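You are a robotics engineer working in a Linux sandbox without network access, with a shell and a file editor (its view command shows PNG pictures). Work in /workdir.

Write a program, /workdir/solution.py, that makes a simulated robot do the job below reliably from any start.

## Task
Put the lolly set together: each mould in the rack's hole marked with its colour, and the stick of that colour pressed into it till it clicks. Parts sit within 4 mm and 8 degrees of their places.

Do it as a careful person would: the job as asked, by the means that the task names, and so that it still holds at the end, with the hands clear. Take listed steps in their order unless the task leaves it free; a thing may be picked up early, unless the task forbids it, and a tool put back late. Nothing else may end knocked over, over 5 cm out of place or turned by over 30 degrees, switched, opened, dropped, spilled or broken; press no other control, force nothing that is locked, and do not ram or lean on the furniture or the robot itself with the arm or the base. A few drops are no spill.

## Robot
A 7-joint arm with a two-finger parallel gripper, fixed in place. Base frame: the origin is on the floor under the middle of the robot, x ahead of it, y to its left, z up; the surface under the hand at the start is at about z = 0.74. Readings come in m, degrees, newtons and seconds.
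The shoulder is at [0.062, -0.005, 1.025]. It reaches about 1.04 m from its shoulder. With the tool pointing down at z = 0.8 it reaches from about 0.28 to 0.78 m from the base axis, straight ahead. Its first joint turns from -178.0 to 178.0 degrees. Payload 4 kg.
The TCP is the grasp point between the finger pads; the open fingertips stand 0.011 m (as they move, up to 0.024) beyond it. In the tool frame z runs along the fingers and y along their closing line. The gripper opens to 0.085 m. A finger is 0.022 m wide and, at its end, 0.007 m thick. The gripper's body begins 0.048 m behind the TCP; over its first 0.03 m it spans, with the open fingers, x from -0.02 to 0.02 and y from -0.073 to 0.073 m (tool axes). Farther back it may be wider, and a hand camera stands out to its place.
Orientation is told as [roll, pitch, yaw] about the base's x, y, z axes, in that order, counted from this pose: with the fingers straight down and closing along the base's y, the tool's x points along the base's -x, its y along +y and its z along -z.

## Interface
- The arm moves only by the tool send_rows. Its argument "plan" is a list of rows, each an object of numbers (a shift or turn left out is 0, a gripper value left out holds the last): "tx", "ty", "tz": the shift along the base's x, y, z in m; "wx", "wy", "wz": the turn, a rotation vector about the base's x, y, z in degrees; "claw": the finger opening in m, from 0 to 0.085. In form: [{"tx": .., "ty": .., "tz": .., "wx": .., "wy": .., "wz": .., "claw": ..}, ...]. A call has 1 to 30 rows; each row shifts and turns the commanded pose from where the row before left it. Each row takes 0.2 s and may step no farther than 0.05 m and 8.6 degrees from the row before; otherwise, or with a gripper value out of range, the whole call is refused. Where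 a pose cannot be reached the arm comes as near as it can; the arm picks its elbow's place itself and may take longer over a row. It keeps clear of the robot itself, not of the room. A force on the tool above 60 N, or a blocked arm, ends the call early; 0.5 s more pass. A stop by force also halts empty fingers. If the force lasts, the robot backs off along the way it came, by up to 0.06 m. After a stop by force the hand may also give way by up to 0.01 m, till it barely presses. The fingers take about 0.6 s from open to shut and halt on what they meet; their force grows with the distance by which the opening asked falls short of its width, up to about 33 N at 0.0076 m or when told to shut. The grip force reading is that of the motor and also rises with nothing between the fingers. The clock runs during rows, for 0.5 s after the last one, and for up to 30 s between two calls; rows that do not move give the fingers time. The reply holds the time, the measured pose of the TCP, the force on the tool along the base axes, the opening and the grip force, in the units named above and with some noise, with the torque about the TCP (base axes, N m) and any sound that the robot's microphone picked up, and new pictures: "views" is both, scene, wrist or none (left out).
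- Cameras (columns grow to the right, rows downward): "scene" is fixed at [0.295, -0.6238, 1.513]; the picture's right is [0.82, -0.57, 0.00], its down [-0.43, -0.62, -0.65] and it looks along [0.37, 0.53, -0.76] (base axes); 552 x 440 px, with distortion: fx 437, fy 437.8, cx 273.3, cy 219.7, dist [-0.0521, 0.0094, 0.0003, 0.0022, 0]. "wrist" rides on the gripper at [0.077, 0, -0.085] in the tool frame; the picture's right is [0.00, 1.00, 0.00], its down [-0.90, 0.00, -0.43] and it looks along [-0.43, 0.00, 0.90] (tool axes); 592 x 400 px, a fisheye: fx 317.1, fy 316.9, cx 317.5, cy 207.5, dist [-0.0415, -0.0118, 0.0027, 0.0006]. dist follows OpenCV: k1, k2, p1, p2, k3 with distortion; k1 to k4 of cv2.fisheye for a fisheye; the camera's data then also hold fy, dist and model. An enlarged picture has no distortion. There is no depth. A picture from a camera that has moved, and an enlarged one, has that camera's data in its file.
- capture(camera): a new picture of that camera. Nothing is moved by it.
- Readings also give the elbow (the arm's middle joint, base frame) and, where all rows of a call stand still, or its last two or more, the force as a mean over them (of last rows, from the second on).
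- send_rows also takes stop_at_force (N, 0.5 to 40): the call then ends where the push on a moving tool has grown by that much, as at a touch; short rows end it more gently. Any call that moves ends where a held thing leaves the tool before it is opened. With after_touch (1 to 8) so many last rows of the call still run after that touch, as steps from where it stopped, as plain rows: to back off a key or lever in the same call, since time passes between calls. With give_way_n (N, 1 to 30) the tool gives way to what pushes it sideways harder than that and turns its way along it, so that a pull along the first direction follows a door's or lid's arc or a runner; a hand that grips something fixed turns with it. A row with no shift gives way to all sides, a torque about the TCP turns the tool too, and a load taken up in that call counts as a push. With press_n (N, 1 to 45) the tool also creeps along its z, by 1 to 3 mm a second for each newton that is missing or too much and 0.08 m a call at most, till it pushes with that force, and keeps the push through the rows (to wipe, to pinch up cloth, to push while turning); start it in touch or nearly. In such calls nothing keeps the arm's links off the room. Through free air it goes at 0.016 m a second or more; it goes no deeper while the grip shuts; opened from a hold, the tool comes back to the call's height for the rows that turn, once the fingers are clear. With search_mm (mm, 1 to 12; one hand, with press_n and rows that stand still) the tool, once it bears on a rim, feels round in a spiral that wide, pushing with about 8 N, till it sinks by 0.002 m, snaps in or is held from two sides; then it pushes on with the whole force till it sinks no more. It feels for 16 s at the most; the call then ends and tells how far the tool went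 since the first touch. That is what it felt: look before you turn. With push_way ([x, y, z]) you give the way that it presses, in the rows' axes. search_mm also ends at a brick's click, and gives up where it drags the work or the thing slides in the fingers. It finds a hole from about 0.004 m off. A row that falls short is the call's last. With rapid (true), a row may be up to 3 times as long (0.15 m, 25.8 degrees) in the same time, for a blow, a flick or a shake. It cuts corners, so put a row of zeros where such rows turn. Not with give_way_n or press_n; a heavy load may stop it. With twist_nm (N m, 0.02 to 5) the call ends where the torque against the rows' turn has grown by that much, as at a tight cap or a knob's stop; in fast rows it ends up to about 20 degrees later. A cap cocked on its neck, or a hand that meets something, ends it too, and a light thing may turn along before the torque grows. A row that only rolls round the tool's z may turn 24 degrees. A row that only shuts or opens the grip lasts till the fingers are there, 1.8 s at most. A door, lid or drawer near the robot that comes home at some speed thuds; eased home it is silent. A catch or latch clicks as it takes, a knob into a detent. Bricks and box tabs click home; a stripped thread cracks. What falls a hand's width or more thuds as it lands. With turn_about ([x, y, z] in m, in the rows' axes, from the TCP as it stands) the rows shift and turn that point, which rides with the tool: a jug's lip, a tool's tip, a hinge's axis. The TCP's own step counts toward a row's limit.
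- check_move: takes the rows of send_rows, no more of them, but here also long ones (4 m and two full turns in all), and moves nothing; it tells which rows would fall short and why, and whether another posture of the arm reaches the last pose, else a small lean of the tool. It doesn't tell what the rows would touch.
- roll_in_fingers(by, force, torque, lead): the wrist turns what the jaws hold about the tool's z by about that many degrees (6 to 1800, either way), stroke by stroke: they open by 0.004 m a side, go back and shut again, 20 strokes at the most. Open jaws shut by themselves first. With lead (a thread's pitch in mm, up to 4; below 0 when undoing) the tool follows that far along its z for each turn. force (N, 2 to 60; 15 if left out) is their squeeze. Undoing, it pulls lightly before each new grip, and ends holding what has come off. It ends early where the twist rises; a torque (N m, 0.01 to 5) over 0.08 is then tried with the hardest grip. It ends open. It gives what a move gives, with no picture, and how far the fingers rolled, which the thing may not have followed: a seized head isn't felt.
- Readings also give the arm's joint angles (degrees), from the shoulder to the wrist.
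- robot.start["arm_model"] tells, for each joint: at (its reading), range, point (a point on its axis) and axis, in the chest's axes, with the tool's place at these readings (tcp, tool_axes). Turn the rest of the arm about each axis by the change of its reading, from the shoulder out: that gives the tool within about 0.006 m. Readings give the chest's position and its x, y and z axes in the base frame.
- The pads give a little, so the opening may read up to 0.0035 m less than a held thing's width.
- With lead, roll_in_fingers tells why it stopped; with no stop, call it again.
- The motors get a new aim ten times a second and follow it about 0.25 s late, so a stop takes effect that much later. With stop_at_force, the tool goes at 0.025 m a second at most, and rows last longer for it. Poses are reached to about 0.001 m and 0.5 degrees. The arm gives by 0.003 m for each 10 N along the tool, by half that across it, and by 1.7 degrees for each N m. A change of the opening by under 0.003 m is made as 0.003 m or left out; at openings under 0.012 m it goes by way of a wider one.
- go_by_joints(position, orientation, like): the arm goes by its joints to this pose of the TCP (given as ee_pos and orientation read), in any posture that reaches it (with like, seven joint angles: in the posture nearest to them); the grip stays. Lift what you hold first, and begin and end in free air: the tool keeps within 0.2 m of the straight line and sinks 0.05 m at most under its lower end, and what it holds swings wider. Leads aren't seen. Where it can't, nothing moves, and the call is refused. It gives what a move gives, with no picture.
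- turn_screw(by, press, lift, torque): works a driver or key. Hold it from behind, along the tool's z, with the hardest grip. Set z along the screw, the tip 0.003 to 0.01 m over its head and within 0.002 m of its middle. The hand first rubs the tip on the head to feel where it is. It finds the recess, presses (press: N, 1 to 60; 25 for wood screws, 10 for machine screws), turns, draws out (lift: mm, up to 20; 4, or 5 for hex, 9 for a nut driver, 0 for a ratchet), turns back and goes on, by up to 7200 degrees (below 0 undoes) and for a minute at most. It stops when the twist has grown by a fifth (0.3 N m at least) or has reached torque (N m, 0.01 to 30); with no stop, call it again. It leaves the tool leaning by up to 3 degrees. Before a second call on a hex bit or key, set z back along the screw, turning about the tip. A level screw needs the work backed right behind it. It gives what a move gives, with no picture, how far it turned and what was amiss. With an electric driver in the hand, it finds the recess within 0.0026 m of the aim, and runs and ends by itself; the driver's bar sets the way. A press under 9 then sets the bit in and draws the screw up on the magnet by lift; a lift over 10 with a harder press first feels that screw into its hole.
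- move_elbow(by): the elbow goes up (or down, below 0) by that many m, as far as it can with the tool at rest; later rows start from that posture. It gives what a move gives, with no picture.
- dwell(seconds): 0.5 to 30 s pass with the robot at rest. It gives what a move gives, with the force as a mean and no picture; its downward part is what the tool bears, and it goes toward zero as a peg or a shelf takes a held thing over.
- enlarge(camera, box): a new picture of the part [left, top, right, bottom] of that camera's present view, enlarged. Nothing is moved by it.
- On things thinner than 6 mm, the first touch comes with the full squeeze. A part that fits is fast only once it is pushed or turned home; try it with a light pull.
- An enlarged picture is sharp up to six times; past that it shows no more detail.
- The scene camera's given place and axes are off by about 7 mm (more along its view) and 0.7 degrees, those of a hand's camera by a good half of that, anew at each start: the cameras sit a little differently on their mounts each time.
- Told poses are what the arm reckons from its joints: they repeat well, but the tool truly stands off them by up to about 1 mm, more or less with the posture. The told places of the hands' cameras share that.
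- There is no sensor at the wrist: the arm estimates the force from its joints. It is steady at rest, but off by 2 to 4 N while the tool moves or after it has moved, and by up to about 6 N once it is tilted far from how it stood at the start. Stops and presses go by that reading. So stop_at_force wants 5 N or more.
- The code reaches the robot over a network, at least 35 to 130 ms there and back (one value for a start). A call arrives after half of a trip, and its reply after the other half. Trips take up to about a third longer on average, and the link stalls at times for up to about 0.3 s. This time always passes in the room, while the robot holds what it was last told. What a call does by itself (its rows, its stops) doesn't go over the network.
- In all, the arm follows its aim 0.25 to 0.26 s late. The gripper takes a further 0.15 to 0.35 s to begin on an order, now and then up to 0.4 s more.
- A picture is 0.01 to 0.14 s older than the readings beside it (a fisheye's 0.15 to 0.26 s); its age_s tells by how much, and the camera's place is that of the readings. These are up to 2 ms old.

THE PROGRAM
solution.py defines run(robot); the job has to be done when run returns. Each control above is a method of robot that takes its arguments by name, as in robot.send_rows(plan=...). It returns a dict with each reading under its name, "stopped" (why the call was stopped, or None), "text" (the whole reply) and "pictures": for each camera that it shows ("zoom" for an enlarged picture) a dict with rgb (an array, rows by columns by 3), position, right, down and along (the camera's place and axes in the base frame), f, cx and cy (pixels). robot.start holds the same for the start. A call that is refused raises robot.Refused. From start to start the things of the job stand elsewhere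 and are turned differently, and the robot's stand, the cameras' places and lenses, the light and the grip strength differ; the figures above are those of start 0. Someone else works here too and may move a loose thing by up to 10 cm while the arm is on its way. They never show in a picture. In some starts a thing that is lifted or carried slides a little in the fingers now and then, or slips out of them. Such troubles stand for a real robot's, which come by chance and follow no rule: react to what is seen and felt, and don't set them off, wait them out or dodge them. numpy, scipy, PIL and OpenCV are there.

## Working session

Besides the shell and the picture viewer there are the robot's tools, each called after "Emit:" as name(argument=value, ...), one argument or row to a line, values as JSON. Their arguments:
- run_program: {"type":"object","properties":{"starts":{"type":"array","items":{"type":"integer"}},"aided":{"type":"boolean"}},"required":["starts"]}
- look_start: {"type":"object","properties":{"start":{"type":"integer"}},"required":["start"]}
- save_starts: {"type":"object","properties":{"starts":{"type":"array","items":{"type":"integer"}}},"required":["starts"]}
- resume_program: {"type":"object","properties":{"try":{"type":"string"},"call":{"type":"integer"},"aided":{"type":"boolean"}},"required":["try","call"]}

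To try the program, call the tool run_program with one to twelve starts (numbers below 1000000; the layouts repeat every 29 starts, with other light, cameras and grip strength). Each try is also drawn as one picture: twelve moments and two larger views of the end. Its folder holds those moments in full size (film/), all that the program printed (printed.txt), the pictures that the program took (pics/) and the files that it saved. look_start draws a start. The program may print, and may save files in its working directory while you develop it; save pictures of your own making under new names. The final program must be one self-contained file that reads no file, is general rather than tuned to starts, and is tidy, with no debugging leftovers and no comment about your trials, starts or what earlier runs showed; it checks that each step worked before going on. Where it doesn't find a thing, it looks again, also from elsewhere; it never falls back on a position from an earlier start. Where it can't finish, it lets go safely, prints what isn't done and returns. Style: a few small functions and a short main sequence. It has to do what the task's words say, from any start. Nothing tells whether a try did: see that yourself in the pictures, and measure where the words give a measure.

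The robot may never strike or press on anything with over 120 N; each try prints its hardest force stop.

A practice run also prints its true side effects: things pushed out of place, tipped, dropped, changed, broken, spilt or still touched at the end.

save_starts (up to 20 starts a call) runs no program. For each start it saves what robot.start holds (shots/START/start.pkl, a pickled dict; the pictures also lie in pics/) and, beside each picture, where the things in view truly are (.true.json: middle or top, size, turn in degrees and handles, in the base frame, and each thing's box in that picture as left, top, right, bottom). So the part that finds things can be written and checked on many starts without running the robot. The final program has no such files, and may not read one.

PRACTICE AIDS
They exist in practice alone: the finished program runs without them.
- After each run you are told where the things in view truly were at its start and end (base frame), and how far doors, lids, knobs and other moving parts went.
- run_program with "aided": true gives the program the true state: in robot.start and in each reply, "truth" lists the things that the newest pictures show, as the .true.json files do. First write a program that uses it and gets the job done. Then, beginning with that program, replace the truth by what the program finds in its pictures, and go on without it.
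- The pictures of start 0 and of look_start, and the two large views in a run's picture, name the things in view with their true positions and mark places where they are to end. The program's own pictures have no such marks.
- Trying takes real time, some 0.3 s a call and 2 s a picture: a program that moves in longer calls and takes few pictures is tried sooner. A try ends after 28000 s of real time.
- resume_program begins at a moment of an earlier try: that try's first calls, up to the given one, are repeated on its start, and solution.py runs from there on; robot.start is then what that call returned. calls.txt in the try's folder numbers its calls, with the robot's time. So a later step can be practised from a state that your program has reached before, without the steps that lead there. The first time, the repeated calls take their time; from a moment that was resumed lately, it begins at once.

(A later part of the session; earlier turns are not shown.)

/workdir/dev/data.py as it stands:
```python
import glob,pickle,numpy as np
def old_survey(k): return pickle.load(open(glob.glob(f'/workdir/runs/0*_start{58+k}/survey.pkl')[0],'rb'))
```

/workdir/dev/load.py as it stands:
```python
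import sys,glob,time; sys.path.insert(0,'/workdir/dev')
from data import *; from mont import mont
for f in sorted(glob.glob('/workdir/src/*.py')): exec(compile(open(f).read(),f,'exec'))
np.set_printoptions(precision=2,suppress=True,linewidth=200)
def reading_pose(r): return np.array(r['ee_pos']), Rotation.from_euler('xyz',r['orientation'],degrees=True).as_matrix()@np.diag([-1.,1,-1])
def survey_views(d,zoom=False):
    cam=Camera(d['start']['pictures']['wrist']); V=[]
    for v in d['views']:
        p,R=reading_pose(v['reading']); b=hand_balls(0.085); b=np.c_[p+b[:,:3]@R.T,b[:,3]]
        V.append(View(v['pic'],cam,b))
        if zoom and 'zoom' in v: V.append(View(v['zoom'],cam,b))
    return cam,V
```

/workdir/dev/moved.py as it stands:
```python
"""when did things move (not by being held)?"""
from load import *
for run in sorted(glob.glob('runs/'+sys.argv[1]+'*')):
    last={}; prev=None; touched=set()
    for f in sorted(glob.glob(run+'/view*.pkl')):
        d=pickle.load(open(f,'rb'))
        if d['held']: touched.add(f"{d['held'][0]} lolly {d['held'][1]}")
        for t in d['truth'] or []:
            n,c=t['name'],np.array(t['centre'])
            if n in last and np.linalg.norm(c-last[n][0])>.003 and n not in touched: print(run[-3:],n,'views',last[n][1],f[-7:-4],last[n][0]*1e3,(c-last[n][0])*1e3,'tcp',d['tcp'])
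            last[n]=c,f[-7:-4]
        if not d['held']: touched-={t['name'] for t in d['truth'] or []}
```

View /workdir/runs/019_start179/film.png

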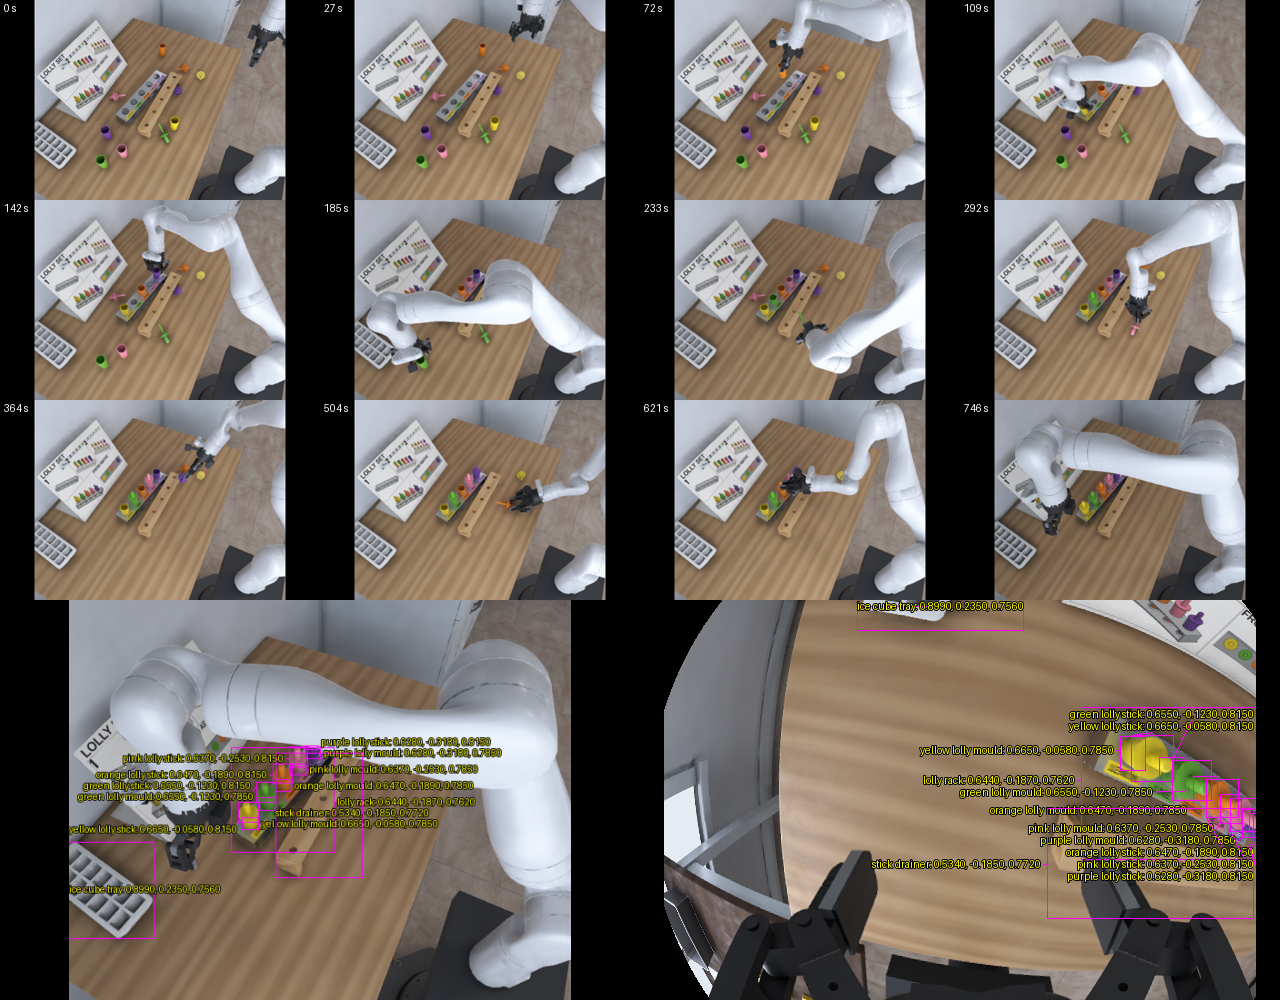

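```bash
cd /workdir && cat > dev/final.py <<'E'
"""Builds the tidy solution.py from src/ (debug lines dropped) and checks it."""
import ast, glob, re, sys, os
HEAD = '''"""Put the lolly set together: each mould in its hole of the rack, each stick clicked into its mould.

The hand camera surveys the table and fits models of the rack and the parts to the pictures. Each part is then
gripped and lowered into its place by touch; one that lies awkwardly is first laid down elsewhere for a better grip.
After any setback, and at the end, the table is surveyed again.
"""
'''
TITLES = {"15": "The hand's shape", "20": "Cameras and colours", "30": "The rack, the drainer and the leaflet", "35": None,
          "40": "Moulds and sticks", "50": "The arm's joints", "60": "Planning", "70": "Moving the robot", "80": "Surveying the table",
          "85": "Checks on the way", "90": "The job"}
out = HEAD
for f in sorted(glob.glob("src/[1-9]*.py")):
    text = "".join(l for l in open(f) if not l.rstrip().endswith("#D")).strip("\n") + "\n"
    title = TITLES.get(os.path.basename(f)[:2])
    out += ("" if out == HEAD else "\n\n") + (f"# ---- {title} ----\n\n" + "\n" * text.startswith(("def ", "class ", "@")) if title else "") + text
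open(sys.argv[1] if len(sys.argv) > 1 else "solution.py", "w").write(out)
tree = ast.parse(out)
loads = {n.id for n in ast.walk(tree) if isinstance(n, ast.Name) and isinstance(n.ctx, ast.Load)}
attrs = {n.attr for n in ast.walk(tree) if isinstance(n, ast.Attribute) and isinstance(n.ctx, ast.Load)}
import builtins
defined = set(dir(builtins))
for n in ast.walk(tree):
    if isinstance(n, (ast.Import, ast.ImportFrom)):
        for a in n.names:
            defined.add(a.asname or a.name)
            if (a.asname or a.name) not in loads: print("unused import", a.name)
    if isinstance(n, (ast.FunctionDef, ast.ClassDef)):
        defined.add(n.name)
        if n.name not in loads | attrs and n.name not in ("run", "__init__"): print("unused def", n.name)
    if isinstance(n, ast.Name) and isinstance(n.ctx, ast.Store): defined.add(n.id)
    if isinstance(n, ast.arg): defined.add(n.arg)
    if isinstance(n, ast.ExceptHandler): defined.add(n.name)
    if isinstance(n, ast.Attribute) and isinstance(n.ctx, ast.Store) and n.attr not in attrs: print("unused attr", n.attr)
    if isinstance(n, ast.FunctionDef):
        L = {m.id for m in ast.walk(n) if isinstance(m, ast.Name) and isinstance(m.ctx, ast.Load)}
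        for m in ast.walk(n):
            if isinstance(m, ast.Name) and isinstance(m.ctx, ast.Store) and m.id not in L and m.id != "_": print("unused var", n.name, m.id)
        for a in n.args.args:
            if a.arg not in L and a.arg != "self": print("unused arg", n.name, a.arg)
        if n.end_lineno - n.lineno > 27: print("long function", n.name, n.end_lineno - n.lineno + 1)
for n in tree.body:
    if isinstance(n, ast.Assign):
        for m in ast.walk(n):
            if isinstance(m, ast.Name) and isinstance(m.ctx, ast.Store) and m.id not in loads: print("unused const", m.id)
print("undefined", loads - defined)
lines = out.split("\n")
print(len(lines), "lines;", *[f"{sum(len(l) > w for l in lines)} over {w};" for w in (100, 120, 130, 140)])
E
python3 dev/final.py dev/tidy.py; python3 --version; python3 -c "import black" ; python3 -c "import autopep8"; python3 -c "import yapf"
```

```text
long function stance 35
unused var survey_fixtures shares
unused var survey_fixtures shares
undefined set()
1494 lines; 200 over 100; 72 over 120; 19 over 130; 6 over 140;
Python 3.13.15Traceback (most recent call last):
  File "<string>", line 1, in <module>
    import black
ModuleNotFoundError: No module named 'black'
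Traceback (most recent call last):
  File "<string>", line 1, in <module>
    import autopep8
ModuleNotFoundError: No module named 'autopep8'
Traceback (most recent call last):
  File "<string>", line 1, in <module>
    import yapf
ModuleNotFoundError: No module named 'yapf'
```

```bash
cd /workdir && python3 dev/moved.py 019 2>&1 | tail -12; for f in src/[1-9]*.py; do awk -v f=$(basename $f) 'length($0)>120 && $0 !~ /#D$/ {print f":"NR":"$0}' $f; done
```

```text
179 yellow lolly stick views 039 040 [ 417. -442.  767.] [-4. -2. -1.] tcp [ 0.61 -0.33  0.93]
180 orange lolly stick views 020 021 [684.  39. 767.] [-14. -15.   0.] tcp [0.55 0.46 0.92]
180 green lolly stick views 023 024 [256. 600. 767.] [  7. -19.   0.] tcp [0.62 0.36 0.92]
187 green lolly stick views 034 035 [433. 292. 767.] [-6. -3. -1.] tcp [0.44 0.05 1.11]
187 orange lolly stick views 034 035 [766. 153. 767.] [-307.   52.   -1.] tcp [0.44 0.05 1.11]
187 pink lolly stick views 043 044 [323. 351. 767.] [ 11. -17.   0.] tcp [0.46 0.2  0.89]
197 orange lolly stick views 023 024 [485. -63. 767.] [ -6. -19.   0.] tcp [ 0.64 -0.33  0.93]
202 green lolly stick views 019 020 [436.  80. 767.] [-11. -17.   0.] tcp [ 0.64 -0.02  0.92]
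15_hand.py:28:    body += [[0.082, 0, -0.102, 0.023], [0.055, 0, -0.115, 0.014], [-0.042, 0, -0.095, 0.022], [-0.042, 0, -0.113, 0.022]]
20_views.py:24:    """A picture and the geometry of its camera. `open` is where the hand is not in the way, `bare` where no known part is either."""
20_views.py:41:        self.open = self.frame * (1 - self.cover(b[:3] + (b[3] + 0.0015) * circle @ np.array(across(unit(b[:3] - origin))) for b in hand))
20_views.py:42:        self.bare = self.open * (1 - cv2.dilate(self.cover(ring for part in parts for ring in part.rings(12)), np.ones((5, 5))))
30_fixtures.py:40:        return [] if self.pose is None or not self.own_patches else [self.placed(self.own_patches[COLOURS.index(colour)])]
30_fixtures.py:47:    edges = [ring_edges(h, 0.01815, 28) for h in holes] + [frame_edges(c, 0.0276 * x, 0.0083 * y, 0.006) for c in labels]
30_fixtures.py:58:    boxes = [Box([0, 0, 0.800], [0.185, 0.03, 0.004])] + [Box([u, 0, 0.768], [0.005, 0.03, 0.028]) for u in (-0.18, 0.18)]
30_fixtures.py:67:    edges = [ring_edges(d, 0.0125, 16, axes) for d in dots] + [frame_edges(foot + 0.151 * y, 0.2115 * x, 0.15 * y, 0.01)]
30_fixtures.py:70:    return Fixture("leaflet", edges, [Box(sheet.middle - 0.085 * face, [0.212, 0.153, 0.085], axes)], None, [sheet] * 5, marks)
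30_fixtures.py:75:    lines = [[(11, 49.5, 0), (11, 49.5, 9.5)], [(11, 49, 10), (11, 43.5, 10)], [(9, 42.5, 10), (-9, 42.5, 10)], [(-11, 42.5, 8), (-11, 42.5, -20)]]
30_fixtures.py:101:    grid = np.stack([*np.meshgrid(steps + middle[0], steps + middle[1]), np.full((len(steps),) * 2, fixture.edges[0, 2])], -1)
30_fixtures.py:137:        return np.linalg.norm(view.sample(view.rgb, at + 0.7 * normals) - view.sample(view.rgb, at - 0.7 * normals), axis=-1)
30_fixtures.py:168:                                    loss="cauchy" if reach < 0.005 else "soft_l1", f_scale=0.0005, x_scale=0.001, max_nfev=20).x)
30_fixtures.py:180:    return fit_fixtures([make_finger(-1), make_finger(1)], [View(picture, views[-1].camera)], (0.012, 0.005, 0.002, 0.001), poses=False, shift=True)
35_clutter.py:24:        i, j = np.moveaxis(np.clip(np.round((points[..., :2] + 1) / self.CELL).astype(int), 0, len(self.gaps) - 1), -1, 0)
40_parts.py:5:              [(-0.0104, 0.0165), (-0.0065, 0.0165), (-0.0035, 0.015)], [(-0.0035, 0.004), (0.045, 0.004), (0.049, 0.002)]],
40_parts.py:9:SLOPES = {"mould": (-0.071, -1e6, 1e6), "stick": (0.466, -0.38)}  # of the axis of a part at rest; it is laid down at the first
40_parts.py:16:        self.colour, self.kind, self.centre, self.axis = colour, kind, np.array(centre, float), unit(np.array(axis, float))
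40_parts.py:25:        return [np.vstack([self.centre + s * self.axis + r * circle for s, r in piece]) for piece in PROFILES[self.kind]]
40_parts.py:40:        return np.linalg.norm(self.centre - other.centre) < distance and self.axis @ other.axis >= np.cos(np.radians(degrees))
40_parts.py:60:        self.seen = cv2.morphologyEx(np.clip(3 * view.sample(view.masks[colour], pixels) - 1, 0, 1), cv2.MORPH_CLOSE, gloss)
40_parts.py:67:        hidden, shared = (cv2.dilate(m.astype(np.float32), np.ones((2 * round(0.002 / cell) + 1,) * 2)) for m in (hidden, shared))
40_parts.py:87:    worth = [v.sample(v.open, v.project(around)).mean() * v.focal[0] / np.linalg.norm(middle - v.place()[0]) for v in views]
40_parts.py:88:    return [Window(views[i], middle, colour, fixtures, twin, **sizes) for i in np.argsort(worth)[::-1][:most] if worth[i] > 200]
40_parts.py:114:        images = [w.sharpness * cv2.GaussianBlur(w.weight * (w.draw(trial) - w.seen), (0, 0), blur)[::2, ::2] for w in windows]
40_parts.py:120:        slopes = np.column_stack([(misses(x + 0.3 * blur * e, blur) - misses(x - 0.3 * blur * e, blur)) / (0.6 * blur) for e in free])
40_parts.py:129:    groups = [[part.laid(part.centre, level, slope) for level in (levels if abs(slope) < 1 else levels[:1])] for slope in slopes]
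40_parts.py:152:    """Refine a part that is at rest. It is taken to rest freely on the table unless another pose matches clearly better."""
40_parts.py:157:    free = refine(part, windows, np.vstack([slides, 0.0015 * UP]), np.vstack([swing, tilt * side, tilt * np.cross(side, UP)]))
40_parts.py:173:            spots += [s for s in view.on_level(seen, 0.772)[~printed] if np.hypot(*s[:2]) < 1.15 and np.linalg.norm(s - origin) < 0.8]
40_parts.py:187:            here = search([g for kind in PROFILES for g in attitudes(Part(colour, kind, spot, UP), scene.stands)], spot, windows)
40_parts.py:193:    rivals = [p for gain, p in sorted(guesses, key=first, reverse=True) if gain > 0.75 * most and p.kind == best.kind and p.near(best, 0.03, 180)]
40_parts.py:195:    return [part] + (find_parts(scene, colour, views, [k for k in kinds if k != part.kind], part) if len(kinds) > 1 else [])
50_joints.py:38:    elbow = along * line + np.sqrt(UPPER_ARM ** 2 - along ** 2) * (np.c_[np.cos(SWIVELS)] * top + np.c_[np.sin(SWIVELS)] * np.cross(line, top))
50_joints.py:47:            q5, q6 = -np.arctan2(bend * hand[..., 1, 2], bend * hand[..., 0, 2]), bend * np.arccos(np.clip(hand[..., 2, 2], -1, 1))
50_joints.py:48:            branches.append(np.stack([q1, q2, q3, q4, q5, q6, -np.arctan2(bend * hand[..., 2, 1], -bend * hand[..., 2, 0])], -1))
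50_joints.py:57:    slack = np.minimum((LIMITS - np.abs(joints)).min(-1), np.minimum(np.abs(joints[..., 5]) - 8, joints[..., 3] - 8)).min(0)
50_joints.py:70:        steps = np.linalg.solve(np.swapaxes(slopes, 1, 2) @ slopes + 1e-6 * np.eye(4), np.swapaxes(slopes, 1, 2) @ (tcps - now)[..., None])
50_joints.py:86:        yield size, np.vstack([start, steer(joints, SHOULDER + reach[:, None] * heading(bearing) + np.outer(height, UP)), goal])
60_plans.py:25:        self.spots += [p.centre for p in self.parts.values()] + [f.world(f.edges[:, :3]) for f in self.fixtures if f.pose is not None]
60_plans.py:27:        self.table, self.room = (ConvexHull(np.vstack(points)[:, :2]).equations for points in (self.spots, self.spots + [robot]))
60_plans.py:89:    return np.vstack([corners[:1]] + [np.linspace(a, b, int(np.abs(b - a).max() / step) + 2)[1:] for a, b in zip(corners, corners[1:])])
60_plans.py:105:        spots, slants = [(-0.029, 0.011, 0.016), (-0.0295, 0.004, 0.016), (-0.037, 0.003, 0.016)], (0, 15, 30, 45, 55, 62, 70, 78)
60_plans.py:110:    for (place, depth, width), slant in product(spots, np.radians(sorted({s * side for s in slants for side in (1, -1)}))):
60_plans.py:112:        ways.append((Part("", kind, (fingertip(width) - depth) * UP - place * axis, axis), width, 0.7 * (abs(place) > 0.035)))
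60_plans.py:120:        cost = extra + risk(hand_gaps(width + 0.014, np.outer(np.arange(0, -0.06, -0.01), UP), np.eye(3), [part])[0].min())
60_plans.py:121:        found += [Grip(part, width, width + spare, cost + tight) for spare, tight in ((0.024, 0), (0.011, 0.8)) if np.isfinite(cost)]
60_plans.py:131:        ways += [[0 * UP, 0.002 * UP + slide, top + slide] for far in (0.02, 0.035, 0.055, 0.08) for slide in far * heading(np.arange(12) * np.pi / 6)]
60_plans.py:147:    keep = (axes[:, 2, 2] < -0.15) & (beyond(scene.room, wrists) < 0.08) & (np.linalg.norm(wrists - SHOULDER, axis=1) < UPPER_ARM + FOREARM)
60_plans.py:160:                cost = risk(hand_gaps(grip.opening, between(empty, 0.012), tool, solids)[0].min()) + 0.5 * risk(floor) + tool[2, 2] + 1
60_plans.py:182:    return old._replace(tcp=tcp, axes=turn @ old.axes, empty=old.empty - old.tcp + tcp, loaded=old.loaded - old.tcp + tcp)
60_plans.py:231:    others = [p for p in loose if p not in moulds + sticks and any(np.linalg.norm(p.centre - spot) < 0.12 for spot in spots)]
60_plans.py:242:    costs = (0.06 / np.clip(room, 0.01, 0.1)) ** 2 + 8 * (reach - 0.45) ** 2 + 0.5 * np.linalg.norm(spots - part.centre, axis=1)
60_plans.py:255:        poses += [(cost + abs(abs(turn) - 75) / 40, part.laid(spot, spin(np.radians(turn) * UP) @ outward, SLOPES[part.kind][0]))
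60_plans.py:260:    onward = [(g.cost + s.cost, g) for g in grips(part.kind, True) if g.cost < 1.2 and (s := stance(scene, g, scene.home(part), joints, True))]
60_plans.py:265:            found.append((cost + next((more + s.cost for more, g in onward if (s := stance(scene, g, bed, joints))), 20), bed))
60_plans.py:279:        return next((far * away for far in (0.11, 0.09, 0.07) if beyond(scene.table, edges + far * away).max() < 0.04), 0.05 * away)
60_plans.py:284:    """The easiest way to take the drainer across its top and slide it: a cost, corners, the tool's axes, joint angles."""
60_plans.py:288:        corners = scene.drainer.world(np.array([along, 0, 0.812])) + np.array([0.08 * UP, 0 * UP, shift, shift + 0.08 * UP])
60_plans.py:296:    """Joint angles to pass through so that the arm keeps clear of everything, with its load low over the table; or None."""
60_plans.py:305:                         min(height.min() + TABLE, points[..., 2].min()), -beyond(scene.room, np.vstack([wrist, tcps])).max(),
60_plans.py:308:    least = np.minimum([0.02, floor, -0.08, -0.02, 0], margins(np.array([start, goal])) - [0.003, 0.004, 0.01, 0.01, 0.05])
60_plans.py:311:        if corners[:, 3].min() > 5 and all(np.all(margins(between(corners, step)) >= least - size * leeway) for step in (12, 2.5)):
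70_arm.py:24:        self.clicked |= bool(self.grip and self.grip.part.kind == "stick" and re.search(r"heard:.*(snap|click)", reading["text"]))
70_arm.py:75:            reading = self.robot.go_by_joints(position=tcp.tolist(), orientation=orientation.tolist(), like=joints.tolist())
70_arm.py:87:        hand, parts = np.c_[self.tcp + balls[:, :3] @ self.axes.T, balls[:, 3]], [*self.scene.parts.values(), self.held()]
70_arm.py:103:            if cost < 3 and gap > 0.025 and TABLE + height > floor + 0.01 and beyond(self.scene.room, tcp - HAND * ahead) < 0.08:
80_survey.py:34:    bearing = table_bearing(arm.robot.start["pictures"]["scene"]) if fresh else np.arctan2(*(scene.rack.pose - SHOULDER)[1::-1])
80_survey.py:63:        windows = windows_on(views, part.centre, colour, scene.stands, next((p for p in expected if p is not part), None))
80_survey.py:79:        yield [view for hole in scene.drainer.world(scene.drainer.holes[1::2]) for view in arm.look(hole - 0.04 * UP, 45, 0.27)]
80_survey.py:93:        return [p for p in found.values() if (p.match < 0.75 or p.shown < 0.8) and not (p.name in seated and scene.is_home(p))]
90_job.py:2:    """Look at a part, bring the fingers round it and shut them. Gives the stance, or None if the plan no longer holds."""
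```

```bash
cd /workdir && cat dev/load.py dev/mock.py dev/t18.py
```

```text
import sys,glob,time; sys.path.insert(0,'/workdir/dev')
from data import *; from mont import mont
for f in sorted(glob.glob('/workdir/src/*.py')): exec(compile(open(f).read(),f,'exec'))
np.set_printoptions(precision=2,suppress=True,linewidth=200)
def reading_pose(r): return np.array(r['ee_pos']), Rotation.from_euler('xyz',r['orientation'],degrees=True).as_matrix()@np.diag([-1.,1,-1])
def survey_views(d,zoom=False):
    cam=Camera(d['start']['pictures']['wrist']); V=[]
    for v in d['views']:
        p,R=reading_pose(v['reading']); b=hand_balls(0.085); b=np.c_[p+b[:,:3]@R.T,b[:,3]]
        V.append(View(v['pic'],cam,b))
        if zoom and 'zoom' in v: V.append(View(v['zoom'],cam,b))
    return cam,V
"""kinematic mock: runs the job logic on true layouts with perception stubbed"""
from load import *
import load as L, os
def scene_of(k,S=None):
    poses,P,T=pickle.load(open(f'/workdir/dev/layouts/{k}.pkl','rb')); S=S or Scene()
    for f,p in zip(S.fixtures,poses): f.pose=p
    for c,kind,ce,ax in P:
        p=Part(c,kind,ce,ax); t=T.get(p.name.replace(' ',' lolly '))
        if t: p.centre=np.array(t['centre'])
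        S.parts[p.name]=p
    S.mark_bounds(); return S
class Robot:
    class Refused(Exception): pass
    def __init__(s):
        s.q=np.array([23,15,-18,85,5,80,137.]); _,_,s.p,s.R=forward(s.q); s.w=.085; s.t=0; s.start=s.r(); s.start['pictures']={'wrist':None}; s.want=0
    def r(s,stopped=None,text=''):
        j=postures(s.p[None],s.R)
        if j is not None: s.q=j[0][np.abs(j[0]-s.q).max(1).argmin()] if np.abs(forward(s.q)[2]-s.p).max()>.002 else s.q
        return dict(ee_pos=s.p,orientation=Rotation.from_matrix(s.R@FINGERS_DOWN).as_euler('xyz',degrees=True),gripper_width=s.w,text=text,stopped=stopped,time_s=round(s.t,1),wrist_force=0,gripper_force=0,**{'joint angles':s.q})
    def send_rows(s,plan,**o):
        assert 1<=len(plan)<=30
        st=None
        if o.get('stop_at_force')==7: plan=plan[:len(plan)//2]; st='force'
        for r in plan:
            d=np.array([r.get(k,0) for k in ('tx','ty','tz')]); w=np.array([r.get(k,0) for k in ('wx','wy','wz')]); assert np.linalg.norm(d)<=.05 and np.linalg.norm(w)<=8.6
            s.p=s.p+d; s.R=spin(np.radians(w))@s.R; s.t+=.2
            if 'claw' in r: s.w=r['claw'] or s.want; s.t+=.6
        s.t+=.6
        return s.r(st,'heard: snap' if 'press_n' in o else '')
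    def go_by_joints(s,position,orientation,like):
        q=np.array(like); s.t+=1+np.abs(q-s.q).max()/20; s.q=q; _,_,s.p,s.R=forward(q); return s.r()
def one(k):
    R=Robot(); out=[]; t0=time.time()
    L.Camera=lambda p:None; L.Arm.view=lambda s:None
    L.survey=lambda a,S:S.parts or scene_of(k,S); L.sight=lambda a,S,p:p
    L.sight_in_hand=L.check_stands=L.check_colours=lambda *a:None
    def log(*a):
        if a[0]=='TAKE':
            ax=a[5]; R.want=cur[0].grip.width
            if 'stick' in a[1] or a[3][0]>4 or not a[2]: out.append(f"{'' if a[2] else 'RE-'}{a[1][:2]}{a[1].split()[1][0]} b{np.degrees(np.arctan2(ax[0],ax[2])):.0f}w{R.want*1e3:.0f} {a[3][0]:.1f}")
        elif a[0] in('NOROUTE','SETBACK','ANEW'): out.append(' '.join(map(str,a[:1+(a[0]=='SETBACK')])))
    L.log=log; cur=[0]; L.print=lambda s:out.append(s)
    def nm(*a): cur[0]=next_move(*a); return cur[0]
    L.next_move=nm; run(R)
    return f'{k} {time.time()-t0:.0f}s sim{R.t:.0f} '+'; '.join(out)
if __name__=='__main__':
    from multiprocessing import Pool
    for l in Pool(2).imap(one,[int(a) for a in sys.argv[1:]] or range(29)): print(l,flush=True)
"""find all parts in the 29 recorded surveys"""
from load import *
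import load as L
def one(k):
    d=old_survey(k); T=d['truth']; cam,V=survey_views(d); S=Scene(); L.log=lambda *x:None; out=[]; t0=time.time()
    class A: pass
    a=A(); a.robot=A(); a.robot.start=d['start']; a.camera=cam; a.tcp,a.axes=reading_pose(d['views'][2]['reading']); it=iter(V); n=[0]
    def look(*x,**k): n[0]+=1; return list(islice(it,1))
    a.look=look; survey(a,S)
    for p in S.parts.values():
        t=T.get(p.name.replace(' ',' lolly '))
        if t is None: out.append(f'notruth {p.name}'); continue
        e=(p.centre-t['centre'])*1e3; ti=np.degrees(np.arccos(-p.axis[2]))-t['tilt']
        if np.abs(e).max()>3 or abs(ti)>4 or p.match<0.75: out.append(f'{p.name} {e.round(0)} {ti:.0f} ({t["tilt"]}) m{p.match:.2f}')
    return f"{k} n{len(S.parts)} looks {n[0]} {time.time()-t0:.0f}s "+'; '.join(out)
if __name__=='__main__':
    from multiprocessing import Pool
    cv2.setNumThreads(1)
    for l in Pool(2).imap(one,[int(a) for a in sys.argv[1:]] or range(29)): print(l,flush=True)
```

```bash
cd /workdir && export OMP_NUM_THREADS=1 && mkdir -p dev/ref && sed -i "s#'/workdir/src/\*.py'#os.environ.get('SRC','/workdir/src')+'/*.py'#; s#^import sys,glob,time;#import os,sys,glob,time;#" dev/load.py && (SRC=/workdir/src_v4 python3 dev/t18.py > dev/ref/t18_v4.txt 2>&1; SRC=/workdir/src_v4 python3 dev/mock.py > dev/ref/mock_v4.txt 2>&1) > /dev/null 2>&1 &
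sleep 1; echo started
```

```text
started
```

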